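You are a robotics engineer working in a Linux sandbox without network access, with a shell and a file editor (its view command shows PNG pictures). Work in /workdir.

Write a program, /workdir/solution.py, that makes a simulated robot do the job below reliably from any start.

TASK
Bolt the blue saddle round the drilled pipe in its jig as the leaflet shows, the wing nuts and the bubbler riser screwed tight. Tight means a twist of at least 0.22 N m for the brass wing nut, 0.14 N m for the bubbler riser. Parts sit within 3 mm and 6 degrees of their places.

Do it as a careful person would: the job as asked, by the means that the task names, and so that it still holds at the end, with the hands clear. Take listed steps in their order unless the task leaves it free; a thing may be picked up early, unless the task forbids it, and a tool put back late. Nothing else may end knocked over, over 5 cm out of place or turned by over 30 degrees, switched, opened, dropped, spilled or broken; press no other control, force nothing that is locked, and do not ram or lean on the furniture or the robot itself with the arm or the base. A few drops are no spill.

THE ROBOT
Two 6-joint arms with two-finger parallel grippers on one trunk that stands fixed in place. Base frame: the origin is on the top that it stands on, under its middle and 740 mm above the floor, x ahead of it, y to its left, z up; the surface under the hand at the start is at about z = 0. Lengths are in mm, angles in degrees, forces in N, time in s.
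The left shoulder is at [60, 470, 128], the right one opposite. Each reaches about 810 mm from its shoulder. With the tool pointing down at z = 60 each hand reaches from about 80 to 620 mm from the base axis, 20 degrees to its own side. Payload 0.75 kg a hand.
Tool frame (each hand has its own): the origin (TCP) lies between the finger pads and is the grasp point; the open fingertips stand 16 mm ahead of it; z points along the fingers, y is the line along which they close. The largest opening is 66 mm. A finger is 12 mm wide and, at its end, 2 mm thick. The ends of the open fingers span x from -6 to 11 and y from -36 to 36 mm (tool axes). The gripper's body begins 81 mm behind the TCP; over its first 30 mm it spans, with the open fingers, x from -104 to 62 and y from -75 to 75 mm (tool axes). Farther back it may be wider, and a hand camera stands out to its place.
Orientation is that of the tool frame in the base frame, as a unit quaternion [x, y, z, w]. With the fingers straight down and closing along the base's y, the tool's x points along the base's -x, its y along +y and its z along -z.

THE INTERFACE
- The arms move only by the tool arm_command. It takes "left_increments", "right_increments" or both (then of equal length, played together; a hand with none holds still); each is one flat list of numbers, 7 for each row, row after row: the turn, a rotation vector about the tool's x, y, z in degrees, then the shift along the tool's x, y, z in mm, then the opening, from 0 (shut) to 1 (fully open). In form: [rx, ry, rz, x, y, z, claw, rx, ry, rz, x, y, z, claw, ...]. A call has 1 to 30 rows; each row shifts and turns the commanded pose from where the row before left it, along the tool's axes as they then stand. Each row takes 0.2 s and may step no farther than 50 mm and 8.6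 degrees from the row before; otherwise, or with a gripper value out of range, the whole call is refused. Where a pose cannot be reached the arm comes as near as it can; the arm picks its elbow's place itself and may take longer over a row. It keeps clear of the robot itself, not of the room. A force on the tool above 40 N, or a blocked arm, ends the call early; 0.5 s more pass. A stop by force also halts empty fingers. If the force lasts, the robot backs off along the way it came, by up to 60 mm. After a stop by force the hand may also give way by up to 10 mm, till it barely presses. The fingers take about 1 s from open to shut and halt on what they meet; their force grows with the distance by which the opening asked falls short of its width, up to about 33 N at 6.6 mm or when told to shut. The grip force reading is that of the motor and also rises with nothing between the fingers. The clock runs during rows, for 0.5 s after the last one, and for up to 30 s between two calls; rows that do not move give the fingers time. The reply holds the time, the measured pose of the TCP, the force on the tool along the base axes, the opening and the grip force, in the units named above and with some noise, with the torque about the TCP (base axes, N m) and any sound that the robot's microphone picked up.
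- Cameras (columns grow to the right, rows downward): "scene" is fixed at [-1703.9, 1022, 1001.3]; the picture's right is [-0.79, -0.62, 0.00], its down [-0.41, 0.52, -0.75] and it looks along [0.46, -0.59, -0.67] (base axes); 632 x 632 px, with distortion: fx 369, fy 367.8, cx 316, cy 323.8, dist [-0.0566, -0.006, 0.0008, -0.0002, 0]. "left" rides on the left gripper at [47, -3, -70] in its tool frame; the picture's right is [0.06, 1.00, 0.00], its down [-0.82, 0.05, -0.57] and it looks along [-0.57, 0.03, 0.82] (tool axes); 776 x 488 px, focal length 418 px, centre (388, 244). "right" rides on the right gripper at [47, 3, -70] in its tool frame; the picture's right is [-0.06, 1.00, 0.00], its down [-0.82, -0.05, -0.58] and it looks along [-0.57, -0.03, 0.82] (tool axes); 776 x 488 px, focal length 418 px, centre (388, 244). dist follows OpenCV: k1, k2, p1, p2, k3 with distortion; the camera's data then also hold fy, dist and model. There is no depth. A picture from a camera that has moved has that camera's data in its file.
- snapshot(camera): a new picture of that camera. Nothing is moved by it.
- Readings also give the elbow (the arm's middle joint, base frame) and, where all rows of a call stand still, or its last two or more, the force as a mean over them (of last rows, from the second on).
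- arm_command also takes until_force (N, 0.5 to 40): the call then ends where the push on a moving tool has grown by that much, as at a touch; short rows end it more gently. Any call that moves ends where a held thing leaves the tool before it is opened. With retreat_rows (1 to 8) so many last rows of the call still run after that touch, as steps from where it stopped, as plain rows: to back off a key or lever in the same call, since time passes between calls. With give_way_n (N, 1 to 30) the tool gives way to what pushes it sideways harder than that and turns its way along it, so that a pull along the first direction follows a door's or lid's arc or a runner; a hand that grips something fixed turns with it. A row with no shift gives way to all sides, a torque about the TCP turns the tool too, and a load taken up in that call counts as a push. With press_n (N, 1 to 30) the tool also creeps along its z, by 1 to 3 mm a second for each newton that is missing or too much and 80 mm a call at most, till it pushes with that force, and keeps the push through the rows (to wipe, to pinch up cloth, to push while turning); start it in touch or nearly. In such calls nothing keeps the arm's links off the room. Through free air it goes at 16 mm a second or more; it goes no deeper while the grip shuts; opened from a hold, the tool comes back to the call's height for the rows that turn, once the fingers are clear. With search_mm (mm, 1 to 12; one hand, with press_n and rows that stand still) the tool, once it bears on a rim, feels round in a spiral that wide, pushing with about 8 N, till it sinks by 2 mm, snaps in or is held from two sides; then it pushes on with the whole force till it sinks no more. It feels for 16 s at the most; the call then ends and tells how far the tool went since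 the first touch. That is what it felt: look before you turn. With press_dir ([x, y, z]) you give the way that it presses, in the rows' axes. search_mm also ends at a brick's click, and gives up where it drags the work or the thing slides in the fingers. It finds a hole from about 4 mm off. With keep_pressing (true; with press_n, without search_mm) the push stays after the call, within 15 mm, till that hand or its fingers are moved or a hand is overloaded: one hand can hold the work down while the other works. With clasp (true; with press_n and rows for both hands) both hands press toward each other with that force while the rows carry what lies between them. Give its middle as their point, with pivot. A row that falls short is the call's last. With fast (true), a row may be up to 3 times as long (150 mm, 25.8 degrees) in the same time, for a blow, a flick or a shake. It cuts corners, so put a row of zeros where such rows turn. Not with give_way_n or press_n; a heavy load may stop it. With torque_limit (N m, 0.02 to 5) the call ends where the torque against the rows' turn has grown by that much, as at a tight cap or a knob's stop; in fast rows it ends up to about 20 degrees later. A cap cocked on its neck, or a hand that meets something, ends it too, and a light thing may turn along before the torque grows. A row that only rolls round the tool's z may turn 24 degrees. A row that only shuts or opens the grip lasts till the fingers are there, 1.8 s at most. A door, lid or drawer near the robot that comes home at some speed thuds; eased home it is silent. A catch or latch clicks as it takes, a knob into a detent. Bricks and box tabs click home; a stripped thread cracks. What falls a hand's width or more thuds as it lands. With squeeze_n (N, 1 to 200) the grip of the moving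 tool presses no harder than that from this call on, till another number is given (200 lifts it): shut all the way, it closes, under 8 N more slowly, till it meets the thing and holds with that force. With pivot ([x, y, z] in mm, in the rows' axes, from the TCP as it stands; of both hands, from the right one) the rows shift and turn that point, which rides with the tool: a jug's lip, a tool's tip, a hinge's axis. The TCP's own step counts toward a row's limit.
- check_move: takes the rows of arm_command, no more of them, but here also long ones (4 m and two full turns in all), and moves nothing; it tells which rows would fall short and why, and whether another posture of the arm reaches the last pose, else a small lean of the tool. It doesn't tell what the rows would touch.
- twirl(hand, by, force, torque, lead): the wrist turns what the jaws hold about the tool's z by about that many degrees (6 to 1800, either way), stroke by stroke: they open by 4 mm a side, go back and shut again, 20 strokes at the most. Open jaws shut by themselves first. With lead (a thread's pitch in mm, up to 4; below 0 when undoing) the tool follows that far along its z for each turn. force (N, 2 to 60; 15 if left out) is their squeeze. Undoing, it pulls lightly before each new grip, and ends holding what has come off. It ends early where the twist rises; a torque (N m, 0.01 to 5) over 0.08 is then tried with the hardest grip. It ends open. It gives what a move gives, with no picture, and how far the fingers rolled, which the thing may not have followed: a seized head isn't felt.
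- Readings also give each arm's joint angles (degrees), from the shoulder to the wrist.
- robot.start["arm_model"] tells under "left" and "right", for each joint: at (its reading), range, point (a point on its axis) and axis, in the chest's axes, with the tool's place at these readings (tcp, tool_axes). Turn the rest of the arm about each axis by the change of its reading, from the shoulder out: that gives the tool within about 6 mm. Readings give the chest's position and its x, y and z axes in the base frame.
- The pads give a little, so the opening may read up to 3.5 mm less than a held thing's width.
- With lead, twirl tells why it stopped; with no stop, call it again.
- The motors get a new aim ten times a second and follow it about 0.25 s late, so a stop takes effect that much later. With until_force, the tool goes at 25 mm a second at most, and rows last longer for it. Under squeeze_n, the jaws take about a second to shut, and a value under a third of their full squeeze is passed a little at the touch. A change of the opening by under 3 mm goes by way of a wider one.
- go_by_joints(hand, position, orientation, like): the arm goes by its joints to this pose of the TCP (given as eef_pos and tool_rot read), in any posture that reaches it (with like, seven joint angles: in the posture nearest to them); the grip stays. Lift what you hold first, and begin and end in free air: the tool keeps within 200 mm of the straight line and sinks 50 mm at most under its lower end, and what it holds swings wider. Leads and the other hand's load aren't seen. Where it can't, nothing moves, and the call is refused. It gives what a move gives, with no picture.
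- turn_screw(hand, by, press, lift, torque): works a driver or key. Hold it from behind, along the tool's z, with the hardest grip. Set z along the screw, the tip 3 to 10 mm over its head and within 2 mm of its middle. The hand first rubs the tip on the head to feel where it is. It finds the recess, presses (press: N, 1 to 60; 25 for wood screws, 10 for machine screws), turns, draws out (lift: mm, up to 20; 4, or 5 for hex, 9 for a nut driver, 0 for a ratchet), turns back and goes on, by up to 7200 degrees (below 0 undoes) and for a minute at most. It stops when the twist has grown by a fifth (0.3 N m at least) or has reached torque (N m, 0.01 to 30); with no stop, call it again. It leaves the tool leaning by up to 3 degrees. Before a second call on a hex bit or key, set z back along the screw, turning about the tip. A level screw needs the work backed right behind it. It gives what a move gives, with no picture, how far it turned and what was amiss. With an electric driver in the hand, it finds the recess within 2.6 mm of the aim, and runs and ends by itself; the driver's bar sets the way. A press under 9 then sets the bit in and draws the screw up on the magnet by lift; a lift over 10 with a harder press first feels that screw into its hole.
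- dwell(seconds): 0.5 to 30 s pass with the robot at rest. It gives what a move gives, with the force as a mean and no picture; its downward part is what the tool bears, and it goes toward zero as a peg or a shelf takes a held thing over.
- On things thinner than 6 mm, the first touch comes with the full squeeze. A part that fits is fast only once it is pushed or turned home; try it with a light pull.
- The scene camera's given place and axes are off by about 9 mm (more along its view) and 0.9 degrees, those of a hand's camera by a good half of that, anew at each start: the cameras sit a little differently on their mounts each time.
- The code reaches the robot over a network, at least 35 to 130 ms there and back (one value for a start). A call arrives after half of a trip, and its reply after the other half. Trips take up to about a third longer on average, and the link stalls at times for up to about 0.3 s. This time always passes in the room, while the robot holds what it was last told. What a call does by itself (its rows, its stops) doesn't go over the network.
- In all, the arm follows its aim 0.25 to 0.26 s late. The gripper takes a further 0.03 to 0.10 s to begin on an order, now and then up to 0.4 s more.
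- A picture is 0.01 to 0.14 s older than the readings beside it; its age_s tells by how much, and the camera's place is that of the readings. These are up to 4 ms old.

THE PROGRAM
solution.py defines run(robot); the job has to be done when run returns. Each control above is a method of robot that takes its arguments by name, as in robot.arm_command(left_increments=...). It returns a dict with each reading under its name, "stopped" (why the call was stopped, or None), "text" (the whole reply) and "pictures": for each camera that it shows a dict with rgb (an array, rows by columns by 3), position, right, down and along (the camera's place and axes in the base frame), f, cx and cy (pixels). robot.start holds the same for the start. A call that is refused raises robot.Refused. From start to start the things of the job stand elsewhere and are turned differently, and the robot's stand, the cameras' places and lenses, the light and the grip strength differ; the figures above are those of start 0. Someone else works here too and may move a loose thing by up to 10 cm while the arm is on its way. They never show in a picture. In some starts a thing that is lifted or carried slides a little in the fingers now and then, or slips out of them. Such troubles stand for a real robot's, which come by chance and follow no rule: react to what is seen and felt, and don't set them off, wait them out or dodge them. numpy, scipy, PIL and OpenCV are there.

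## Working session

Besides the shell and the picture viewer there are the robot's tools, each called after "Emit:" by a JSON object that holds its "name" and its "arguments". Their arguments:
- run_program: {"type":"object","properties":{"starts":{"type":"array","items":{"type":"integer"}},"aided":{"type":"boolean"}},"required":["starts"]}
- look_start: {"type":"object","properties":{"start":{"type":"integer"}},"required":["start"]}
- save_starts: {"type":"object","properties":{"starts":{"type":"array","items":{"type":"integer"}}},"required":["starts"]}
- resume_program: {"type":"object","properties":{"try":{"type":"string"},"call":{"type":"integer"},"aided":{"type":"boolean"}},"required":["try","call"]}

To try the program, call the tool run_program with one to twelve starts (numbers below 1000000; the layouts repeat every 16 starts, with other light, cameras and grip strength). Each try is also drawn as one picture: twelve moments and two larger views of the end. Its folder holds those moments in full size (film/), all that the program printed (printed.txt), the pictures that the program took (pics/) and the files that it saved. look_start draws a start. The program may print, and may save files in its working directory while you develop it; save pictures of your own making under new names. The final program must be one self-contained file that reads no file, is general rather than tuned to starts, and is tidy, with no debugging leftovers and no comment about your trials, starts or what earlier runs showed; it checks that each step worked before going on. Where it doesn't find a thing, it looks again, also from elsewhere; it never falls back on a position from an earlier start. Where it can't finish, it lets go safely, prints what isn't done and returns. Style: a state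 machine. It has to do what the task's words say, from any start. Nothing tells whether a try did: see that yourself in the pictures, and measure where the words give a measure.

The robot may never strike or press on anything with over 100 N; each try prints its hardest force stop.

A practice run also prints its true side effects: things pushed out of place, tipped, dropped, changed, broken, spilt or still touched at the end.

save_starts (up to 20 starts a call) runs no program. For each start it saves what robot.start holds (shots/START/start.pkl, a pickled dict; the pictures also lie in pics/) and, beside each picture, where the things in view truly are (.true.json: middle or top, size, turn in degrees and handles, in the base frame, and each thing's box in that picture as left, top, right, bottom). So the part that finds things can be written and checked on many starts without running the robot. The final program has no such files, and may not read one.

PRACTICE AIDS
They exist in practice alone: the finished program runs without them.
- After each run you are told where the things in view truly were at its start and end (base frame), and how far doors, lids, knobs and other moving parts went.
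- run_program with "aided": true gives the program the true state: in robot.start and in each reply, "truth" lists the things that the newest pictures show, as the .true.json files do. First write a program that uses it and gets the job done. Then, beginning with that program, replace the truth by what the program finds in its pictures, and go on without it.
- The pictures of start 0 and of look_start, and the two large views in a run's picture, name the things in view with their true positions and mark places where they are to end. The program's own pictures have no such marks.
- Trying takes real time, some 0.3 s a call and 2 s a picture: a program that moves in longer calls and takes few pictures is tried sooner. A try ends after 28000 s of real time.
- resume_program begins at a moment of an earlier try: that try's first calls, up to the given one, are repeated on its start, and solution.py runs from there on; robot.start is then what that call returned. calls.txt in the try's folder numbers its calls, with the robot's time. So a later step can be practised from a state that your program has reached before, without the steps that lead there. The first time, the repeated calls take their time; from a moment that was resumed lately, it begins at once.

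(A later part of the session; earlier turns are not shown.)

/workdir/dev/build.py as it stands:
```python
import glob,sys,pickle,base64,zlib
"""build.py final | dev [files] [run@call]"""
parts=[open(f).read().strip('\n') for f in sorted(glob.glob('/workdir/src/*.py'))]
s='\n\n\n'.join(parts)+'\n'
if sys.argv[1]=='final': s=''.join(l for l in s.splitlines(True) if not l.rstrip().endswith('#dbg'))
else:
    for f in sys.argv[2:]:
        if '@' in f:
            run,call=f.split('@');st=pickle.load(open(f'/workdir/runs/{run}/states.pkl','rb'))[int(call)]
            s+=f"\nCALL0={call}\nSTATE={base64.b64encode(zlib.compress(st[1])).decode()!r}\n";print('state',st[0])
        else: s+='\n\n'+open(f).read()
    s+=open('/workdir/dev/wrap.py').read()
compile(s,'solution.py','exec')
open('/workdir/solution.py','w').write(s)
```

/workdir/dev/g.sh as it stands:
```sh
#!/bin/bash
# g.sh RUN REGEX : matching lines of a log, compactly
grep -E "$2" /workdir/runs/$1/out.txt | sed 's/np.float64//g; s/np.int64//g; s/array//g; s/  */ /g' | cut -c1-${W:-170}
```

```bash
cd /workdir && cat src/e_arm.py src/a_geom.py
```

```text
# ---------------------------------------------------------------- the arm

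FULL_OPENING, FINGERTIP, PAD_X = 66.0, 16.0, 2.5
DOWN = np.diag([-1.0, 1.0, -1.0, 1.0])


class Trouble(Exception):
    """A step did not work out."""


class Barred(Trouble):
    """There is no free way to a pose; nothing has moved."""


def finger_solids(opening):
    """Both fingers in the tool frame: the tapered blades first, then their knuckles."""
    blades, knuckles = [], []
    for side in (-1, 1):
        rings = []
        for z, back, front, inner, outer in ((-42.0, -22.6, 20.1, 5.9, 27.4), (15.95, -1.2, 8.9, -0.1, 1.3)):
            y0, y1 = sorted(side * (opening / 2 + y) for y in (inner, outer))
            rings.append([(back, y0, z), (front, y0, z), (front, y1, z), (back, y1, z)])
        blades.append(Solid(rings, lines={0: 0.0}))
        knuckles.append(block(-25, 25.5, side * (opening / 2 + 6), side * (opening / 2 + 45), -55, -42, trust=0))
    return blades + knuckles


@cache
def hand_solids(opening):
    """The fingers, their slides, the camera, the gripper's body and the wrist."""
    return finger_solids(opening) + [
        block(-25, 25.5, -opening / 2 - 45, opening / 2 + 45, -81, -55), block(35, 80, -24, 24, -110, -56),
        block(-35, 62, -75, 75, -130, -81), block(-104, 62, -32, 32, -160, -81), block(-45, 45, -45, 45, -250, -160)]


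class Arm:
    """The right arm. Poses given to it and taken from it are true ones: the calibration is applied here.

    The joints stick, so each is commanded past its goal by a lead that depends on the way it moves.
    """

    def __init__(self, robot):
        self.robot = robot
        self.offsets, self.mount, self.base = np.zeros(6), CAMERA_MOUNT, np.eye(4)
        self.skew, self.skew_weight = np.array([0, 0, -0.7, 0, 0, 0]), precision(16, 16, 0.1, 24, 24, 24)
        self.take(robot.start)
        self.command, self.claw = self.read, self.opening
        self.learned = np.zeros((2, 6))

    def take(self, reply):
        self.reply = reply
        self.read = frame(reply["right_eef_pos"], Rotation.from_quat(reply["right_tool_rot"]).as_matrix())
        self.opening = reply["right_opening"]

    @property
    def q(self):
        return joints_for(self.read) + self.offsets

    @property
    def tool(self):
        return self.base @ forward(self.q)

    def joints(self, tool):
        return joints_for(inv(self.base) @ tool)

    def reading_for(self, camera):
        """The hand's reading that goes with a given place of the camera. The two are a little askew,
        partly along the base's axes and partly along the hand's; each picture tells more of that."""
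        return pose(*-self.skew[:3]) @ camera @ inv(CAMERA_MOUNT) @ pose(*-self.skew[3:])

    def look(self):
        """A picture is a little older than its readings, so the arm is given time to come to rest."""
        time.sleep(0.2)
        picture = Picture(self.robot.snapshot(camera="right")["pictures"]["right"], self.opening)
        levers = np.c_[np.eye(3), self.read[:3, :3]]
        self.skew_weight += levers.T @ levers
        self.skew += np.linalg.solve(self.skew_weight, gap(self.reading_for(picture.given), self.read)[:3] @ levers)
        self.read = self.reading_for(picture.given)
        self.register(picture)
        return picture

    def register(self, picture, margin=4):
        """Give the picture its true pose and mark what the fingers cover."""
        picture.q_read = joints_for(self.reading_for(picture.given))
        picture.tool = self.base @ forward(picture.q_read + self.offsets)
        picture.camera = picture.tool @ self.mount
        picture.view = inv(picture.camera)
        mask = np.zeros(picture.blind.shape, np.uint8)
        for solid in finger_solids(picture.opening):
            corners = picture.project(apply(inv(self.mount), solid.rings.reshape(-1, 3)))
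            cv2.fillConvexPoly(mask, cv2.convexHull(np.rint(corners).astype(np.int32)), 1)
        picture.set_blind(cv2.dilate(mask, cv2.getStructuringElement(cv2.MORPH_ELLIPSE, (2 * margin + 1,) * 2)) > 0)

    def lead(self, q, way):
        reach = (306 * np.sin(np.radians(q[1] + 11.3)) + FOREARM * np.sin(np.radians(q[1] + q[2]))) / 100
        rising = np.array([0.2, 0.0, 0.2, 0.05, 0.05, 0.2]) + self.learned[1]
        falling = np.array([-0.2, min(-0.4, 0.6 - 0.45 * reach), -0.65, -0.05, -0.05, -0.2]) + self.learned[0]
        return np.where(way > 0, rising, falling)

    def path(self, start, goal, step, swing):
        """Evenly spaced poses up to goal; the roll goes the way that stays within the wrist's range."""
        tip = swing_to(start[:3, 2], goal[:3, 2])
        roll = yaw_of((turn(tip) @ start[:3, :3]).T @ goal[:3, :3])
        wrist = joints_for(goal)[5] - joints_for(start)[5]
        roll = wrist + wrap(roll - wrist)
        shift = goal[:3, 3] - start[:3, 3]
        count = max(1, int(np.ceil(max(norm(shift) / step, np.hypot(norm(tip), roll) / swing))))
        return [frame(start[:3, 3] + k * shift, turn(k * tip) @ start[:3, :3] @ turn([0, 0, k * roll]))
                for k in np.arange(1, count + 1) / count]

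    def arc(self, start, goal, step, swing):
        """Poses up to goal with all joints turning evenly."""
        a, b = self.joints(start), self.joints(goal)
        count = 1 + int(max(1.2 * norm(goal[:3, 3] - start[:3, 3]) / step, norm((b - a) * [1, 1, 1, 1, 1, 0.4]) / swing))
        return [self.base @ forward(a + k * (b - a)) for k in np.arange(1, count + 1) / count]

    def strain(self, tool):
        """How awkward a pose is for the arm; infinite if it cannot be held."""
        q = self.joints(tool)
        span = norm(tool[:3, 3] - HAND * tool[:3, 2] - SHOULDER)
        if span > 600 or q[4] < 12 or (q < JOINT_LOW + 4).any() or (q > JOINT_HIGH - 4).any():
            return np.inf
        return (max(span - 550, 0) / 25) ** 2 + (max(q[2] - 148, 0) / 5) ** 2 + (q[5] / 170) ** 4

    def allows(self, tool, opening):
        """Whether the robot would take the empty hand to a pose; near its own body it may not.
        It judges by the fingers as they stand, so they are first set to the opening in question."""
        inward = SHOULDER[:2] - tool[:2, 3]
        if norm(inward) > 270 and norm(tool[:2, 3]) > 220 and self.joints(tool)[2] < 148:
            return True
        if abs(self.opening - opening) > 3:
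            self.send([], opening, hold=1)
        way = [*self.arc(self.tool, pose(z=100) @ tool, 150, 25), pose(*3 * unit(inward)) @ tool]
        commands = [self.command] + [forward(self.joints(t) - self.offsets) for t in way]
        steps = [six(inv(a) @ b) for a, b in zip(commands, commands[1:])]
        try:
            reply = self.robot.check_move(right_increments=[float(v) for step in steps for v in (*step[3:], *step[:3], 1)])
        except self.robot.Refused:
            return True
        return f" {len(steps)} (row" not in reply["text"]

    def send(self, commands, claw=None, hold=0, **options):
        """Play commanded poses, given as they would be read. Tells whether the arm got through them.
        The robot stops where a thing leaves the fingers; if they are not meant to hold it, the move is taken up again."""
        self.claw = self.claw if claw is None else claw
        grip = float(np.clip(self.claw / FULL_OPENING, 0, 1))
        longer = 3 if options.get("fast") else 1
        rows, aims = [], []
        for command in commands:
            step = six(inv(self.command) @ command)
            pieces = int(max(norm(step[:3]) / 49.0, norm(step[3:]) / 8.4) / longer) + 1
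            for k in range(pieces, 0, -1):
                step = six(inv(self.command) @ command) / k
                step = np.r_[step[:3].round(1), step[3:].round(2)]
                rows.append([*step[3:], *step[:3], grip])
                self.command = self.command @ pose(*step)
                aims.append(self.command)
        rows += [[0.0] * 6 + [grip]] * hold
        for first in range(0, len(rows), 30):
            self.take(self.robot.arm_command(
                right_increments=[float(v) for row in rows[first:first + 30] for v in row], **options))
            if self.reply["stopped"] or "out of reach" in self.reply["text"]:
                self.command = self.read
                parted = re.search(r"row (\d+).*left the tool", str(self.reply["stopped"]))
                return bool(parted and grip) and self.send(aims[first + int(parted[1]) - 1:], None, hold, **options)
        return True

    def follow(self, poses, claw=None, hold=0, learn=True, slack=0.12, **options):
        """Go through true poses, leading each joint by its friction."""
        at, aim = self.q, joints_for(self.command) + self.offsets
        way, turned_at, commands = np.zeros(6), at, []
        for target in poses:
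            q = self.joints(target)
            moving = np.abs(q - at) > slack
            turned_at = np.where(moving & (np.sign(q - at) != way), at, turned_at)
            way, at = np.where(moving, np.sign(q - at), way), np.where(moving, q, at)
            aim = np.where(moving, q + self.lead(q, way), aim)
            commands.append(forward(np.clip(aim - self.offsets, JOINT_LOW + 0.5, JOINT_HIGH - 0.5)))
        done = self.send(commands, claw, hold, **options)
        if done and learn:
            for j in np.flatnonzero(np.abs(at - turned_at) > 0.6):
                miss = np.clip(at[j] - self.q[j], -0.6, 0.6)
                self.learned[:, j] += miss * np.where([way[j] < 0, way[j] > 0], 0.5, 0.15)
            self.learned = np.clip(self.learned, -1.2, 1.2)
        return done

    def move(self, *goals, step=40.0, swing=7.5, **how):
        poses, start = [], self.tool
        for goal in goals:
            poses += self.path(start, goal, step, swing)
            start = goal
        return self.follow(poses, **how)

    def levers(self, point):
        """Where a point of the tool is, and how it goes for each degree of the three big joints."""
        q = self.q
        return slopes(lambda big: apply(self.base @ forward(np.r_[big, q[3:]]), point), q[:3])

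    def resting(self, q):
        """The command under which joints that stand at q are not about to slip."""
        return q + (self.lead(q, 1) + self.lead(q, -1)) / 2

    def idle(self):
        """The present command, with the three big joints at rest."""
        return np.r_[self.resting(self.q)[:3], (joints_for(self.command) + self.offsets)[3:]]

    def swivel(self, point, target, wrists):
        """Commands that turn the wrist and lean it so that a point of the tool stays over a target.
        The big joints are left at rest: they give way to a push, but they do not jump."""
        q, commands = self.q, []
        for wrist in wrists:
            at, levers = slopes(lambda lean: apply(self.base @ forward(np.r_[q[:3], lean, wrist]), point)[:2], q[3:5])
            lean = np.clip(np.linalg.lstsq(levers, target[:2] - at, 0.2)[0], -2.5, 2.5)
            commands.append(forward(self.resting(np.r_[q[:3], q[3:5] + lean, wrist]) - self.offsets))
        return commands

    def creep(self, change, rows=2, **options):
        """Turn some joints by a little, while the others stay stuck where they are."""
        q, way = self.q, np.sign(change)
        aim = joints_for(self.command) + self.offsets
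        edge = q + self.lead(q, way) - 0.08 * way
        aim = np.where(way, way * np.maximum(way * aim, way * edge) + change, self.idle())
        step = gap(forward(aim - self.offsets), self.command)
        return self.send([nudged(self.command, step * np.sqrt(k / rows)) for k in range(1, rows + 1)], **options)

    def line_up(self, point, target, above, within, height=0.8, tries=16):
        """Creep until a point of the tool stands above a target, such that the shoulder alone can take it there.
        The joints slip by fits, so the longer it takes, the less exact it has to be."""
        for ease in 1 + 1.5 * (np.arange(tries) / tries) ** 2:
            at, levers = self.levers(point)
            shear = np.eye(3)
            shear[:2, 2] = -levers[:2, 1] / levers[2, 1]
            miss, levers = shear @ (target - at) + [0, 0, above], shear @ levers
            if norm(miss[:2]) < ease * within and abs(miss[2]) < ease * height:
                return True
            change = np.zeros(6)
            change[[0, 2]] = np.linalg.solve(levers[:2, ::2], miss[:2])
            change[[0, 2]] *= np.abs(change[[0, 2]]) * norm(levers[:2, ::2].T) > 0.65 * within
            rise = miss[2] - levers[2] @ change[:3]
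            change[1] = rise / levers[2, 1] * (abs(rise) > 0.7 * height)
            if not self.creep(np.sign(change) * np.clip(0.8 * np.abs(change), 0.05, 1.0)):
                break
        return False

    def sink(self, depth, point, **options):
        """Lower a point of the tool by turning the shoulder alone."""
        return self.creep(np.eye(6)[1] * (0.08 - depth / self.levers(point)[1][2, 1]), 2 + int(abs(depth) / 2), **options)

    def resync(self, command=None):
        """Give the command outright, since the robot may have changed it. For free air only."""
        self.command = forward(self.idle() - self.offsets) if command is None else command
        try:
            self.take(self.robot.go_by_joints(
                hand="right", position=self.command[:3, 3].tolist(), like=self.reply["right_joint angles"],
                orientation=Rotation.from_matrix(self.command[:3, :3]).as_quat().tolist()))
        except self.robot.Refused:
            print('  refused resync')  #dbg
            self.command = self.read if command is None else command
import heapq
import re
import time
from contextlib import suppress
from functools import cache, cached_property
from itertools import product

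import cv2
import numpy as np
from scipy.spatial import ConvexHull
from scipy.spatial.transform import Rotation


# ---------------------------------------------------------------- geometry (mm, degrees)

def turn(vector):
    return cv2.Rodrigues(np.radians(np.asarray(vector, float)))[0]


def turn_of(matrix):
    return Rotation.from_matrix(matrix[:3, :3]).as_rotvec(degrees=True)


def pose(x=0.0, y=0.0, z=0.0, rx=0.0, ry=0.0, rz=0.0):
    """A shift with a turn given as a rotation vector."""
    out = np.eye(4)
    out[:3, :3] = turn([rx, ry, rz])
    out[:3, 3] = x, y, z
    return out


def frame(position, axes):
    out = np.eye(4)
    out[:3, :3] = axes[:3, :3]
    out[:3, 3] = position
    return out


def inv(t):
    return frame(-t[:3, :3].T @ t[:3, 3], t[:3, :3].T)


def apply(t, points):
    return np.asarray(points, float) @ t[:3, :3].T + t[:3, 3]


def six(t):
    return np.r_[t[:3, 3], turn_of(t)]


def nudged(t, step):
    """t shifted and turned about its own origin, along the axes of its parent."""
    return frame(t[:3, 3] + step[:3], turn(step[3:6]) @ t[:3, :3])


def gap(a, b):
    """The step with which nudged() takes b to a."""
    return np.r_[a[:3, 3] - b[:3, 3], turn_of(a[:3, :3] @ b[:3, :3].T)]


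def yaw_of(t):
    return np.degrees(np.arctan2(t[1, 0] - t[0, 1], t[0, 0] + t[1, 1]))


def lean_of(t):
    return np.degrees(np.arccos(np.clip(t[2, 2], -1, 1)))


def wrap(angle, period=360.0):
    return (angle + period / 2) % period - period / 2


def norm(v):
    return np.linalg.norm(v, axis=-1)


def unit(v):
    return v / np.maximum(norm(v), 1e-9)[..., None]


def swing_to(a, b):
    """The least turn, as a rotation vector, that takes direction a to direction b."""
    axis = np.cross(a, b)
    return np.degrees(np.arctan2(norm(axis), np.dot(a, b))) * (unit(axis) if norm(axis) > 1e-9 else np.array([1.0, 0, 0]))


def grid(*axes):
    return np.stack(np.meshgrid(*axes, indexing="ij"), -1).reshape(-1, len(axes))


def about(span, step):
    """Evenly spaced numbers from -span to span."""
    return step * np.arange(-int(span / step), int(span / step) + 1)


def precision(*sigmas):
    return np.diag(1 / np.concatenate([np.atleast_1d(s) for s in sigmas]).astype(float) ** 2)


def slopes(function, x, step=1e-3):
    """A function's value and its Jacobian."""
    value = function(x)
    return value, np.stack([(function(x + d) - value) / step for d in step * np.eye(len(x))], -1)


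def angle_between(a, b):
    return np.degrees(np.arccos(np.clip((unit(a) * unit(b)).sum(-1), -1, 1)))


def steps_to(start, end, step):
    """Evenly spaced numbers after start, up to end."""
    return np.linspace(start, end, 2 + int(abs(end - start) / step))[1:]


def cheapest(options, *costs):
    """The option with the least sum of costs, and that sum. Later costs are worked out only where they can matter."""
    heap = [(0.0, i, 0) for i in range(len(options))]
    while heap:
        total, i, stage = heapq.heappop(heap)
        if stage == len(costs):
            return options[i], total
        total += costs[stage](options[i])
        if np.isfinite(total):
            heapq.heappush(heap, (total, i, stage + 1))
    return None, np.inf
```

```bash
cd /workdir && python3 dev/build.py dev && python3 dev/mock.py 020_start3 42 | tail -3
```

```text
>> finish None 619.0
Done: the saddle is bolted round the pipe; the wing nuts and the riser are tight.
338 96 15.08133602142334
```

```bash
cd /workdir && cat src/i_find.py src/g_calib.py
```

```text
# ---------------------------------------------------------------- finding things in pictures

def hiders(picture, thing, others):
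    """Those of the other things that may stand between the camera and this one."""
    eye, sight = picture.camera[:3, 3], thing.middle - picture.camera[:3, 3]
    line = eye + np.linspace(0, 1, 30)[:, None] * sight
    return [other.body(picture) for other in others if other.distance(line).min() < thing.kind.size]


def shown(picture, points, thing, others):
    """Which points of a thing are in the picture and not behind other things."""
    seen = apply(picture.view, points)
    free = picture.shows(picture.project(seen)) & (seen[:, 2] > 20)
    free[free] = ~hidden(seen[free], hiders(picture, thing, others))
    return free


def best_views(pictures, thing, others, count):
    """The pictures that show most of a thing."""
    points = apply(thing.pose, thing.mesh.cloud[::max(1, len(thing.mesh.cloud) // 40)])
    shares = np.array([shown(picture, points, thing, others).mean() for picture in pictures])
    worth = (shares > 0.4) * shares ** 2 / [norm(picture.camera[:3, 3] - points.mean(0)) for picture in pictures]
    return [pictures[i] for i in np.argsort(worth)[::-1][:count] if worth[i] > 0]


def hue_share(pictures, thing, others=()):
    """The share of a thing's visible surface that has its hues."""
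    shares = []
    for picture in pictures:
        mask = picture.silhouette([thing.body(picture)]) & ~picture.blind
        pixels = np.argwhere(cv2.erode(mask.astype(np.uint8), np.ones((3, 3))))[:, ::-1]
        shares += [picture.likeness(thing.kind.hues.values(), pixels).mean()] if len(pixels) else []
    return float(np.mean(shares)) if shares else 0.0


def refine(pictures, thing, sigmas, others=(), reaches=(4, 2.5, 1.5, 1.0, 1.0), centre=None):
    """The thing fitted to the pictures. The sigmas tell how far it may be off along and about the axes of centre.
    Its merit tells how well its outline fits, and its evidence also how much of that outline is in view."""
    centre = pose(*thing.middle) if centre is None else centre
    screens = [(p, *body, False) for p in pictures for body in hiders(p, thing, others)]

    def placed(x):
        return centre @ pose(*x) @ inv(centre) @ thing.pose

    fit = Fit(lambda x: [(p, thing.mesh, p.view @ placed(x), True) for p in pictures] + screens,
              np.zeros(6), np.zeros(6), precision(sigmas), reaches, spacing=3.0 if thing.kind.small else 6.0)
    support = sum(fit.support[i] * fit.seen[i] for i in fit.seen) / (sum(fit.seen.values()) + 15)
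    fitted = Thing(thing.mesh, placed(fit.x), thing.kind)
    fitted.support, fitted.share = support, hue_share(pictures, fitted)
    fitted.last = np.float64(fit.support.get(len(pictures) - 1, 0))
    fitted.merit = support * min(1.0, 0.3 + 1.5 * fitted.share)
    fitted.evidence = (fitted.merit - 0.2) * sum(fit.seen.values())
    return fitted


def identify(pictures, kind, point, span, attitudes, others=(), rise=0.0):
    """The likeliest pose of a thing within span of a point, or None. Its height is known but for rise."""
    views = best_views(pictures, Thing(kind.mesh, pose(*point) @ attitudes[0], kind), others, 3)
    if not views:
        return None
    scale = min(norm(apply(p.view, point + 10 * UP)) for p in views) / views[0].f
    spread = 4 if max(kind.size / 12, span / 8) > 2 * scale else 2
    shifts = grid(*[about(span, 0.8 * spread * scale)] * 2, about(rise, 2 * spread * scale))

    def slid(start):
        outlines = [Outline(p, kind.mesh, p.view @ start, spacing=max(3, kind.size / scale / 9)) for p in views]
        merit = sum(o.weights.sum() * o.sweep(o.picture.view @ start, shifts @ o.picture.camera[:3, :3], spread)
                    for o in outlines) / (sum(o.weights.sum() for o in outlines) + 5)
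        return merit.max(), pose(*shifts[merit.argmax()]) @ start

    def best(starts, count):
        """Fit from the likeliest few that differ."""
        places = []
        for _, place in sorted(map(slid, starts), key=lambda entry: -entry[0]):
            if len(places) < count and not any(kind.alike(place, other) for other in places):
                places.append(place)
        leans = [10 if rise else 0.5 if lean_of(place) < 1 else 5 for place in places]
        return [refine(views, Thing(kind.mesh, place, kind), (5, 5, 1.5 + rise / 4, lean, lean, 10), others)
                for place, lean in zip(places, leans)]

    def merit(thing):
        return thing.merit * (1.05 if lean_of(thing.pose) < 3 else 1)

    fallen = kind.topples and len(attitudes) > len(kind.upright)
    thing = max(best([pose(*point) @ attitude for attitude in attitudes], 5 if fallen or rise else 2), key=merit)
    if fallen and not rise and 0.35 < thing.merit < 0.75:
        spot = pose(*point[:2], apply(thing.pose, kind.mesh.points)[:, 2].min())
        tips = [pose(rx=rx, ry=ry) for angle in (12, 26) for rx, ry, _ in circle(angle, 0, 8)]
        thing = max(thing, *best([spot @ kind.grounded(tip @ thing.pose) for tip in tips], 2), key=merit)
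    return thing


def turned_to_hole(pictures, pipe):
    """The pipe's pose, rolled so that its hole is where the pictures show it, or else at the side that they don't show."""
    axes = pose(*pipe.pose[:3, 3], rz=np.degrees(np.arctan2(pipe.pose[1, 0], pipe.pose[0, 0])))
    rolls, disc = about(180, 2), np.r_[circle(2, PIPE_RADIUS, 4), circle(4.2, PIPE_RADIUS - 0.5, 8)]
    places = [axes @ pose(x, rx=roll) for x, roll in grid(about(6, 2), rolls)]
    spots = np.array([apply(place, disc) for place in places])
    total, views = np.zeros(len(places)), np.zeros(len(places))
    for picture in pictures:
        pixels = [picture.project(apply(picture.view, spots + x * axes[:3, 0])) for x in (0, -15, 15)]
        hole, left, right = (picture.look_up(picture.smooth[..., 1], p).mean(1) + 10 for p in pixels)
        facing = (unit(picture.camera[:3, 3] - spots[:, 0]) * [place[:3, 2] for place in places]).sum(1)
        weight = np.all([picture.shows(p).all(1) for p in pixels], 0) * np.maximum(facing - 0.25, 0)
        total, views = total + weight * (1 - hole / np.minimum(left, right)), views + weight
    darkness = total / (views + 0.1)
    best = darkness.argmax() if darkness.max() > 0.25 else (views - 1e-3 * np.array([lean_of(p) for p in places])).argmin()
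    print('  hole', darkness.max().round(2), six(inv(axes) @ places[best]))  #dbg
    return places[best]


def roll_by_print(picture, axes):
    """How far the pipe is rolled about the x of some level axes, told by the red print along it; None if none shows."""
    angles, ends = about(110, 1), np.r_[-80:-46:0.5, 46:80:0.5]
    normals = np.c_[0 * angles, -np.sin(np.radians(angles)), np.cos(np.radians(angles))] @ axes[:3, :3].T
    spots = axes[:3, 3] + PIPE_RADIUS * normals[:, None] + ends[:, None] * axes[:3, 0]
    pixels = picture.project(apply(picture.view, spots))
    bare = picture.shows(pixels) & ((unit(picture.camera[:3, 3] - spots) * normals[:, None]).sum(-1) > 0.2)
    chroma = picture.look_up(picture.chroma, pixels).astype(float)
    bare &= chroma[..., 0] > chroma[..., 1] - 0.1
    if bare.sum() < 500:
        return None
    ink = bare * np.clip(chroma.sum(-1) - np.median(chroma[bare].sum(-1)) - 0.04, 0, 0.3)
    ink = ink.sum(1) / (bare.sum(1) + 10)
    near = np.abs(angles - angles[np.convolve(ink, np.ones(19), "same").argmax()]) < 14
    print('  ink', ink[near].mean().round(3), ink[~near].mean().round(3), bare[near].sum(1).min())  #dbg
    if ink[near].mean() < 0.008 + 3 * ink[~near].mean() or bare[near].sum(1).min() < 30:
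        return None
    middle = np.average(angles[near], weights=ink[near])
    return middle - np.sign(middle) * PRINT_ANGLE


def blobs(pictures, kind, known, area, count, levels=(0,)):
    """Points within area (x0, x1, y0, y1), at some levels, over which the pictures show a kind's hues."""
    step = max(2.0, kind.radius / 10)
    xs, ys = np.arange(*area[:2], step), np.arange(*area[2:], step)
    points = grid(levels, xs, ys)[:, [1, 2, 0]]
    sums = np.zeros((len(kind.hues), 2, len(points)))
    for picture in pictures:
        taken = picture.silhouette([thing.body(picture) for thing in known], 3)
        for (total, views), (height, hue) in zip(sums, kind.hues.items()):
            seen = apply(picture.view, points + height * UP)
            pixels = picture.project(seen)
            free = np.flatnonzero(picture.shows(pixels) & (seen[:, 2] > 20) & ~picture.look_up(taken, pixels))
            weight = (300 / norm(seen[free])) ** 2
            total[free] += weight * picture.likeness([hue], pixels[free])
            views[free] += weight

    def share(layer, radius):
        total, views = ([cv2.GaussianBlur(level, (0, 0), radius / 2 / step) for level in a.reshape(-1, len(xs), len(ys))]
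                        for a in layer)
        return np.ravel(total) / (np.ravel(views) + 0.25)

    merit = np.max([share(layer, kind.radius) - share(layer, 3 * kind.radius) for layer in sums], 0)
    for thing in known:
        if thing.mesh is LEAFLET:
            merit[thing.distance(points + UP) < 14] = 0
    found = []
    while len(found) < count and merit.max() > 0.02:
        found.append(points[merit.argmax()])
        merit[norm((points - found[-1]) * [1, 1, 0.5]) < min(1.8 * kind.radius, 60)] = 0
    return found


def square(point, span):
    return point[0] - span, point[0] + span, point[1] - span, point[1] + span


def leads(pictures, kind, known, area, fallen):
    """Where and how a thing may lie, as arguments for identify: on the table or a board, or fallen onto the work."""
    boards = [thing for thing in known if thing.mesh in BOARDS and (fallen or thing.mesh is RACK and kind.small)]
    others = [thing for thing in known if thing not in boards]
    ridges = [apply(board.pose, (0, y, 0)) * [1, 1, 0] for board in boards if board.mesh is RACK for y in RIDGES]
    points = [point for point in ridges if kind is WASHERS and area[0] < point[0] < area[1] and area[2] < point[1] < area[3]
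              and all(thing.distance(point + 17 * UP) > 5 for thing in others)]
    for point in points + blobs(pictures, kind, others, area, 14 if not fallen else 10 if kind.small else 4):
        attitudes = kind.upright
        if fallen:
            floor = max([BOARDS[board.mesh] for board in boards if board.distance(point + UP) < 0], default=0)
            attitudes = attitudes + [pose(z=floor) @ attitude for attitude in kind.fallen + (attitudes if floor else [])]
        yield point, 9 if kind.size < 50 else 0.45 * kind.size, attitudes, others
    for jig in (board for board in boards if board.mesh is JIG and kind.small):
        x0, x1, y0, y1 = square(jig.pose[:2, 3], 120)
        shared = max(x0, area[0]), min(x1, area[1]), max(y0, area[2]), min(y1, area[3])
        doubles = [thing for thing in others if thing.kind and thing.kind.resembles(kind)]
        if min(np.diff(shared)[::2]) > 10:
            for point in blobs(pictures, kind, doubles, shared, 3, range(24, 96, 8)):
                yield point + min(kind.hues) * UP, 7, kind.tumbled, others, 12


def search(pictures, kind, known, area, count=1, fallen=False, least=0.45):
    """Up to count things of a kind in an area, the likeliest first."""
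    found = []
    for lead in leads(pictures, kind, known, area, fallen):
        thing = identify(pictures, kind, *lead)
        if thing and not (kind.small and any(thing.pierces(board) for board in known if board.mesh in BOARDS)):
            found = sorted([*found, thing], key=lambda t: -t.merit)
        found = [t for i, t in enumerate(found) if all(norm(t.middle - u.middle) > kind.size for u in found[:i])][:count]
        if len(found) == count and found[-1].merit > 0.7:
            break
    found = [thing for thing in found if thing.merit > least]
    for pipe in found if kind is PIPES else ():
        pipe.pose = turned_to_hole(pictures, pipe)
    return found


def mat_hue(pictures):
    """The hue of the bench's mat, which fills most of the pictures."""
    chroma = np.concatenate([picture.chroma[~picture.blind][::50] for picture in pictures], dtype=float)
    counts, xs, ys = np.histogram2d(*chroma.T, bins=about(0.8, 0.02))
    i, k = np.unravel_index(cv2.GaussianBlur(counts, (0, 0), 1.5).argmax(), counts.shape)
    return xs[i] + 0.01, ys[k] + 0.01, 0.07


def mat_share(pictures, points):
    """For each row of points, the share of the mat in what the pictures show there."""
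    hue, total, views = mat_hue(pictures), 0, 1
    for picture in pictures:
        seen = apply(picture.view, points)
        pixels = picture.project(seen)
        free = picture.shows(pixels) & (seen[..., 2] > 20)
        total, views = total + (free * picture.likeness([hue], pixels)).sum(-1), views + free.sum(-1)
    return total / views


def spot_leaflet(pictures, near):
    """A leaflet that stands at the edge of the bench."""
    shifts, best = grid(about(130, 3), about(260, 8), [0]), (0, pose(*near))
    face = grid([5], about(200, 40), [0, 40, 80]) @ [[1, 0, 0], [0, 1, 0], [0.58, 0, 1]]
    covered = np.exp(-8 * mat_share(pictures, face + [*near, 0] + shifts[:, None]))
    for yaw in about(7.5, 1.5):
        start = pose(*near, rz=yaw)
        merit = covered * sum(Outline(p, LEAFLET, p.view @ start, spacing=25, whole=True).sweep(
            p.view @ start, shifts @ p.camera[:3, :3], 4) for p in pictures)
        best = max(best, (merit.max(), pose(*shifts[merit.argmax()]) @ start), key=lambda entry: entry[0])
    return Thing(LEAFLET, best[1], merit=best[0])


def free_spot(pictures, things):
    """A patch of bare mat, in easy reach, on which a part can be set down."""
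    spots = np.array([radial(azimuth, radius, 0)[:3, 3] for azimuth, radius in grid(range(-25, 90, 4), range(240, 480, 20))])
    room = np.min([thing.distance(spots + 4 * UP) for thing in things], 0)
    bare = mat_share(pictures, spots[:, None] + np.concatenate([circle(radius, 0, 12) for radius in (20, 45, 70)]))
    return spots[(np.minimum(room, 130) + 200 * bare - np.abs(norm(spots[:, :2] - SHOULDER[:2]) - 350) / 5).argmax()]
# ---------------------------------------------------------------- calibration at the jig

def viewpoint(target, distance, yaw, pitch=0.0, roll=0.0, off_axis=18.0):
    """The tool pose that shows the target in the free part of the picture, ahead of the fingers."""
    axes = pose(rz=yaw) @ pose(ry=-pitch) @ pose(rx=roll) @ DOWN
    sight = np.array([-np.sin(np.radians(off_axis)), 0, np.cos(np.radians(off_axis))])
    return frame(np.asarray(target) - axes[:3, :3] @ (distance * sight + CAMERA_MOUNT[:3, 3]), axes)


def radial(azimuth, radius, height, pitch=0.0, spin=0.0):
    """A tool pose in polar terms about the shoulder; the fingers point outward by pitch."""
    return pose(*SHOULDER[:2], rz=azimuth) @ pose(radius, 0, height, ry=-pitch) @ pose(rz=spin) @ DOWN


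class Calibration:
    """What the readings miss, from pictures of the jig.

    x holds five joint offsets, the camera's seat (6), the height and lean of the arm's base (3) and the jig's place (3).
    """

    SIGMAS = np.r_[1.5, 1.5, [3] * 3, 4, 4, 9, [0.35] * 3, 1.5, 0.4, 0.4, 15, 15, 5]
    READING_NOISE = np.diag(np.r_[[0.15] * 3, [0.06] * 3] ** 2)

    def __init__(self, arm):
        self.arm = arm
        self.x, self.mean, self.information = np.zeros(17), np.zeros(17), precision(self.SIGMAS)
        self.covariance = np.linalg.inv(self.information)
        self.sightings = []

    @property
    def jig(self):
        return pose(*self.x[14:16], rz=self.x[16])

    @staticmethod
    def chain(x):
        """Joint offsets, camera seat and base."""
        base = pose(*SHOULDER + [0, 0, x[11]], *x[12:14]) @ pose(*-SHOULDER)
        return np.r_[0, x[:5]], CAMERA_MOUNT @ pose(*x[5:11]), base

    def jig_in_camera(self, x, q_read):
        offsets, mount, base = self.chain(x)
        return inv(base @ forward(q_read + offsets) @ mount) @ pose(*x[14:16], rz=x[16])

    def spot_jig(self, picture, near):
        """Look for the jig round a point of the table. Tells whether it was found."""
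        outline = Outline(picture, JIG, picture.view @ pose(*near), spacing=10, whole=True)
        shifts = grid(np.arange(-140, 141, 5), np.arange(-200, 201, 5), [0]) @ picture.camera[:3, :3]
        poses = [picture.view @ pose(*near, rz=yaw) for yaw in range(-44, 45, 4)]
        found = picture.camera @ outline.search(poses, shifts, 4)[0]
        self.x[14:] = self.mean[14:] = *found[:2, 3], yaw_of(found)
        self.information[14:, 14:] = precision(60, 60, 15)
        return self.see_jig(picture)

    def see_jig(self, picture, hiders=(), leeway=1):
        """Take in a picture of the jig; hiders are (mesh, pose in the camera frame). Tells whether it was of use.
        Where much of the jig should show and doesn't, it is sought with more leeway."""
        expected = self.jig_in_camera(self.x, picture.q_read)
        jacobian = slopes(lambda x: gap(self.jig_in_camera(x, picture.q_read), expected), self.x)[1]
        doubt = leeway ** 2 * (jacobian @ self.covariance @ jacobian.T + self.READING_NOISE)
        outline = Outline(picture, JIG, expected, hiders, spacing=8)
        self.support = 0  #dbg
        if len(outline.points) < 40:
            return False
        start, blur = np.zeros(6), np.sqrt(doubt[0, 0] + doubt[1, 1]) * picture.f / abs(expected[2, 3])
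        if blur > 2.5:
            span, twist = min(3 * blur, 45) * expected[2, 3] / picture.f, min(3 * np.sqrt(doubt[5, 5]), 6)
            poses = [nudged(expected, [0, 0, 0, 0, 0, a]) for a in np.linspace(-twist, twist, 9)]
            start = gap(outline.search(poses, grid(*[np.linspace(-span, span, 31)] * 2, [0]), 4)[0], expected)
        fit = Fit(lambda x: [(picture, JIG, nudged(expected, x), True)] + [(picture, *h, False) for h in hiders],
                  start, np.zeros(6), np.linalg.inv(doubt), (5, 4, 3, 2, 1.5, 1, 1) if blur > 2.5 else (2.5, 1.5, 1, 1))
        self.support = fit.support.get(0, 0)  #dbg
        if fit.support.get(0, 0) < 0.48 + 0.02 * leeway or fit.x @ np.linalg.solve(doubt, fit.x) > 100:
            return leeway == 1 and len(outline.points) > 150 and self.see_jig(picture, hiders, 6)
        unpulled = fit.x + np.linalg.solve(fit.information + 1e-6 * np.eye(6), np.linalg.solve(doubt, fit.x))
        known = np.linalg.inv(np.linalg.inv(0.15 * fit.information + 1e-6 * np.eye(6)) + self.READING_NOISE)
        self.sightings.append((picture.given, nudged(expected, unpulled), known))
        self.solve()
        self.arm.register(picture)
        return True

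    def solve(self):
        for _ in range(2):
            information, pull = self.information.copy(), self.information @ (self.mean - self.x)
            for given, seen, known in self.sightings:
                q_read = joints_for(self.arm.reading_for(given))
                miss, jacobian = slopes(lambda x: gap(self.jig_in_camera(x, q_read), seen), self.x)
                known = known / max(1.0, miss @ known @ miss / 20) if len(self.sightings) > 8 else known
                information += jacobian.T @ known @ jacobian
                pull -= jacobian.T @ known @ miss
            self.covariance = np.linalg.inv(information)
            self.x = self.x + self.covariance @ pull
        self.arm.offsets, self.arm.mount, self.arm.base = self.chain(self.x)
```

```bash
cd /workdir && cat dev/lib.py | head -120; W=200 dev/g.sh 033_start68 'grip|rest|TROUBLE|>>|found|hint' | sed -n 1,90p
```

```text
import glob,sys,os
sys.path.insert(0,'/workdir/dev')
for _f in sorted(glob.glob('/workdir/src/[a-y]_*.py')): exec(compile(open(_f).read(),_f,'exec'))
from data import *
from sheet import sheet
np.set_printoptions(suppress=True,linewidth=170,precision=2)
def pic(v):
    d=dict(v['cam']);d['rgb']=cv2.imread(v['file'])[...,::-1]
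    return Picture(d,v.get('opening',66))
def _develop(self,data,opening):
    p=Picture(data,opening);self.register(p);return p
Arm.develop=_develop
Arm.camera_as_read=staticmethod(camT)
def draw(p,items,scale=2,box=None,pad=15,gain=1.0,spacing=3):
    """items: (mesh,t)"""
    im=cv2.resize(np.clip(p.rgb[...,::-1]*float(gain),0,255).astype(np.uint8),None,fx=scale,fy=scale,interpolation=cv2.INTER_CUBIC);allp=[]
    for k,(m,t) in enumerate(items):
        o=Outline(p,m,t,[it for j,it in enumerate(items) if j!=k],spacing)
        if not len(o.points): continue
        px,_=o.place(t)
        if k==0: allp.append(px)
        for u in (px+.5)*scale-.5: cv2.circle(im,(int(round(u[0]*8)),int(round(u[1]*8))),6,[(0,0,255),(255,0,255),(0,255,255),(255,255,0)][k%4],-1,cv2.LINE_AA,3)
    if box=='auto' and allp:
        a=np.concatenate(allp);box=[*np.maximum(a.min(0)-pad,0),*(a.max(0)+pad)]
    if box is not None and box!='auto':
        b=[max(0,int(x*scale)) for x in box];im=im[b[1]:b[3],b[0]:b[2]]
    return im
def shape_ba(build,P,free,pics,ts,reaches=(3,2,1.5,1,1,1),pose_info=None,others=None,sig=1.0,spacing=3):
    """ts: poses of the object in each camera; each is refined freely (with a weak prior)."""
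    P=dict(P);ts=list(ts);n=len(free);P0=dict(P);t0=list(ts)
    for reach in reaches:
        M=build(P);dM=[(build({**P,k:P[k]+.01}).points-M.points)/.01 for k in free]
        H=np.eye(n)/sig**2;g=np.array([P0[k]-P[k] for k in free])/sig**2;blocks=[];rms=[]
        for j,(p,t) in enumerate(zip(pics,ts)):
            o=Outline(p,M,t,others[j] if others else (),spacing)
            if len(o.points)<5: blocks.append(None);continue
            px,nr=o.place(t);off,cl=p.edges_near(px,nr,reach)
            f=lambda pts,tt:(p.project(apply(tt,pts))*nr).sum(1)
            b,Jp=slopes(lambda x:f(o.points,nudged(t,x)),np.zeros(6))
            e=M.ends[o.edges]
            Js=np.stack([(f(o.points+.01*(d[e[:,0]]*(1-o.share)+d[e[:,1]]*o.share),t)-b)/.01 for d in dM],1)
            w=o.weights*cl/(1+(off/(.55*reach))**2);rms.append(np.sqrt((w*off**2).sum()/w.sum()))
            I=np.eye(6)*.01 if pose_info is None else pose_info
            A=Jp.T@(Jp*w[:,None])+I;B=Jp.T@(Js*w[:,None]);c=Jp.T@(w*off)+I@gap(t0[j],t)
            H+=Js.T@(Js*w[:,None])-B.T@np.linalg.solve(A,B);g+=Js.T@(w*off)-B.T@np.linalg.solve(A,c);blocks.append((A,B,c))
        d=np.linalg.solve(H,g)
        for k,x in zip(free,d): P[k]+=x
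        ts=[t if b is None else nudged(t,np.linalg.solve(b[0],b[2]-b[1]@d)) for t,b in zip(ts,blocks)]
    print('rms',round(np.mean(rms),3),{k:round(float(P[k]),2) for k in P})
    return P,ts
def dark_blind(p):
    p.blind=cv2.dilate(cv2.morphologyEx((p.smooth.max(2)-p.smooth.min(2)<12).astype(np.uint8)*(p.smooth.max(2)<75),cv2.MORPH_OPEN,np.ones((15,15))),np.ones((9,9)))>0
    return p
def offline(run,x=None):
    """registered pictures of a run, the calibration and all truth seen"""
    V,L=load(run)
    if x is None: x=pickle.load(open(run+'/cal.pkl','rb'))
    A=Arm.__new__(Arm);A.offsets,A.mount,A.base=Calibration.chain(x);C=Calibration(A);C.x=x
    P=[A.develop(dict(v['cam'],rgb=cv2.imread(v['file'])[...,::-1]),v['opening']) for v in V if v['side']=='right']
    T={}
    for n,k,r in L:
        for o in r.get('truth') or []: T.setdefault((o['name'],*np.round(o['centre'][:2],-1)),o)
    return A,C,P,list(T.values())
import io
class _Log: pass
class _U(pickle.Unpickler):
    def persistent_load(s,k): return globals().get('Trouble' if k[1]=='Gone' else k[1])
    def find_class(s,m,n): return globals()[n] if n in globals() and not m.startswith(('numpy','builtins')) else super().find_class(m,n)
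def truth(n): return ''
def checkpoint(*a): pass
def job_at(run,call=None):
    """the checkpointed Job of a run (the last one by default)"""
    exec(compile(open('/workdir/src/z_job.py').read(),'z_job','exec'),globals())
    S=pickle.load(open(f'/workdir/runs/{run}/states.pkl','rb'))
    J=_U(io.BytesIO(S[call or max(S)][1])).load();A=J.hand.arm
    if not hasattr(A,'skew'):
        A.skew=np.zeros(6);A.skew_weight=np.eye(6)*1e9;C=J.hand.calibration
        C.sightings=[(forward(q)@CAMERA_MOUNT,a,b) for q,a,b in C.sightings]
    return J
def shots(run,J,ids):
    V,L=load('/workdir/runs/'+run);out=[]
    for i in ids:
        v=V[i];p=J.hand.arm.develop(dict(v['cam'],rgb=cv2.imread(v['file'])[...,::-1]),v['opening']);p.truth=v['truth'] or [];p.index=i;out.append(p)
    return out
def crop(p,point,mm,items=(),size=350,gain=1.0,spacing=4,label=''):
    c=apply(p.view,point);u=p.project(c);r=mm*p.f/max(c[2],10)
    im=draw(p,[(t.mesh,p.view@t.pose) for t in items],4,gain=gain,spacing=spacing)
    M=np.array([[size/8/r,0,-(u[0]-r)*size/2/r],[0,size/8/r,-(u[1]-r)*size/2/r]])
    im=cv2.warpAffine(im,M,(size,size),flags=cv2.INTER_AREA);cv2.putText(im,f'{getattr(p,"index","")} {label}',(3,14),0,.5,(0,255,255),1);return im
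def recal(run,J):
    """replace the job's calibration by a replay of the survey's with the present code"""
    V,L=load('/workdir/runs/'+run);A=J.hand.arm
    A.offsets,A.mount,A.base=Calibration.chain(np.zeros(17));C=J.hand.calibration=Calibration(A)
    dev=lambda v:A.develop(dict(v['cam'],rgb=cv2.imread(v['file'])[...,::-1]),v['opening'])
    P=[dev(v) for v in V[:13]]
    next((i for i in (0,9,12,1) if C.spot_jig(P[i],np.array([300,-200.]))),None)
    for p in P: A.register(p);C.see_jig(p)
    for v in V[13:20]: C.see_jig(dev(v))
    J.hand.move_jig()
>> park_left None 0.0
>> survey None 0.0
 found pipe [(([ 419.4 , -180.77, 24.18, 1.58, 1.55, 88.64]), (0.81))]
 found saddle outlet [(([ 504.18, -521.14, -0.14, -0.04, 0.25, 174.7 ]), (0.74))]
 found lower saddle half [(([ 151.11, -138.83, -0.79, 0.03, 0.21, 151.22]), (0.82))]
 found washer board [(([353.73, 113.23, -0.91, 0.6 , 0.47, -87.31]), (0.82))]
 found bubbler riser [(([ 354.91, -498.67, 0. , -0.01, -0.01, -3.73]), (0.69))]
 found grommet [(([163.09, 101.89, -0.4 , 0.06, 0.01, -1.64]), (0.79))]
 found wing nut [(([ 205.19, -241.69, -0.71, -0.04, -0. , 164.19]), (0.77)), (([ 185.64, -474.68, -0.05, -0.02, -0.08, 136.53]), (0.77))]
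 found bolt [(([ 353.1 , -445.47, -0.78, -0.02, -0.01, 11.69]), (0.75))]
 found washer [(([353.36, 113.2 , 14.84, 0.06, -0.01, 0.82]), (0.69)), (([298.6 , 110.61, 15.06, 0.05, 0.03, 0.81]), (0.66))]
 found bolt [(([375.14, 17.24, -0.84, -0.05, 0. , 3.66]), (0.56))]
>> choose None 72.2
>> fetch bolt 72.2
 grip bolt 0.6 (([ 0., 0., 24.]), ([2.5, 0. , 9. ]), ((60), (-12), (0), (0)))
>> fit bolt 108.9
>> check bolt 131.7
>> choose bolt 131.7
>> fetch bolt 131.7
 grip bolt 0.8 (([ 0., 0., 24.]), ([2.5, 0. , 9. ]), ((270), (-12), (0), (0)))
>> fit bolt 143.8
>> check bolt 222.4
TROUBLE the bolt sits badly
>> recover bolt 230.4
>> choose bolt 236.3
>> review bolt 236.3
>> check bolt 236.3
>> choose bolt 244.5
>> fetch bolt 244.5
 grip bolt inf None
 grip bolt 43.6 (([0. , 0. , 2.6]), ([ 2.5, 0. , 12. ]), ((40.57697086197987), (-120.0), (0.0), (0.0)))
TROUBLE the bolt is not in the hand
>> recover bolt 290.5
>> choose bolt 293.9
>> review bolt 293.9
>> check bolt 293.9
>> choose bolt 293.9
>> fetch bolt 293.9
>> find bolt 293.9
 hint bolt [ 259.4 -182.28 52.27 -143.15 -68.37 -7.96] 158 0.58 0.79
 found bolt [(([ 259.64, -180.69, 46.91, -147.66, -70.75, -10.87]), 162, (0.53))]
 hint bolt [ 256.58 -197.37 51.65 6.87 162.62 13.34] 161 0.44 0.88
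 found bolt [(([ 259.64, -180.69, 46.91, -147.66, -70.75, -10.87]), 162, (0.53)), (([ 259.12, -180.87, 46.83, -143.98, -68.17, -20.94]), 156, (0.5))]
 hint bolt [ 259.6 -182.28 52.01 -143. -70.87 -8.48] 159 0.55 0.74
 found bolt []
 hint bolt [519.14 87.33 6.99 -61.31 72.05 17.3 ] 94 0.42 0.62
 found bolt []
 hint bolt [ 164.24 -635.84 7.84 3.22 101.63 -48.02] 97 0.34 0.37
 found bolt []
 hint bolt [ 268.03 -198.4 62.49 1.54 -144.53 2.04] 145 0.39 0.68
 found bolt [(([ 258.96, -180.8 , 47.72, -146.57, -66.43, -20.04]), 157, (0.52))]
>> fetch bolt 462.2
 grip bolt inf None
 grip bolt 41.6 (([ 0., 0., 20.]), ([ 2.5, 0. , 12.5]), ((152.61432910112777), (-126.0), (0.0), (0.0)))
>> set_down bolt 505.0
 rest [ 404.29 -394.15 10.39 17.12 -107.03 52.15] 102.80147659590432
>> choose bolt 518.6
>> fetch bolt 518.6
>> find bolt 518.6
 hint bolt [ 404.19 -393.29 6.58 101.38 72.97 -109.86] 96 0.58 0.77
 found bolt [(([ 404.18, -393.25, 6.13, 99.5 , 76.06, -111.83]), 96, (0.59))]
 hint bolt [ 403.93 -319.5 71.35 -145.13 4.01 2.94] 145 0.49 0.7
 found bolt [(([ 404.18, -393.25, 6.13, 99.5 , 76.06, -111.83]), 96, (0.59))]
 hint bolt [ 405.1 -304.91 53.37 -143.88 0.42 -1.41] 144 0.45 0.7
 found bolt [(([ 404.18, -393.25, 6.13, 99.5 , 76.06, -111.83]), 96, (0.59))]
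>> fetch bolt 573.6
 grip bolt inf None
 grip bolt 37.2 (([ 0., 0., 20.]), ([ 2.5, 0. , 14. ]), ((-151.64504959965427), (108.0), (0.0), (0.0)))
>> set_down bolt 605.0
 rest [ 409.24 -405.44 7.44 -117.69 -29.67 103.92] 96.8021809349699
>> choose bolt 615.2
>> fetch bolt 615.2
>> find bolt 615.2
 hint bolt [ 409.07 -400.72 5.84 -120.75 -31.56 109.13] 97 0.63 0.78
 found bolt [(([ 409.14, -400.83, 6.09, -116.99, -35.57, 106.8 ]), 96, (0.61))]
 hint bolt [ 407.32 -316.79 66.46 -144.21 2.44 -0.39] 144 0.44 0.69
 found bolt [(([ 409.14, -400.83, 6.09, -116.99, -35.57, 106.8 ]), 96, (0.61))]
>> fetch bolt 652.4
 grip bolt inf None
 grip bolt 36.2 (([ 0., 0., 20.]), ([ 2.5, 0. , 14. ]), ((-149.81209031469646), (102.0), (0.0), (0.0)))
>> set_down bolt 675.6
 rest [ 409.27 -405.26 7.04 -116.61 -30.69 104.74] 96.00589914806777
>> choose bolt 686.5
>> fetch bolt 686.5
>> find bolt 686.5
 hint bolt [ 409.06 -405.33 6.29 -115.95 -31.01 105.41] 95 0.63 0.78
 found bolt [(([ 408.87, -405.4 , 6.82, -117.43, -30.39, 104.47]), 97, (0.61))]
 hint bolt [ 417.69 -309.68 49.13 -103.94 -67.59 3.25] 124 0.5 0.63
 found bolt [(([ 408.87, -405.4 , 6.82, -117.43, -30.39, 104.47]), 97, (0.61)), (([ 406.28, -263.01, 28.88, 148.26, 35.48, 1.82]), 152, (0.75))]
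>> fetch bolt 724.5
```

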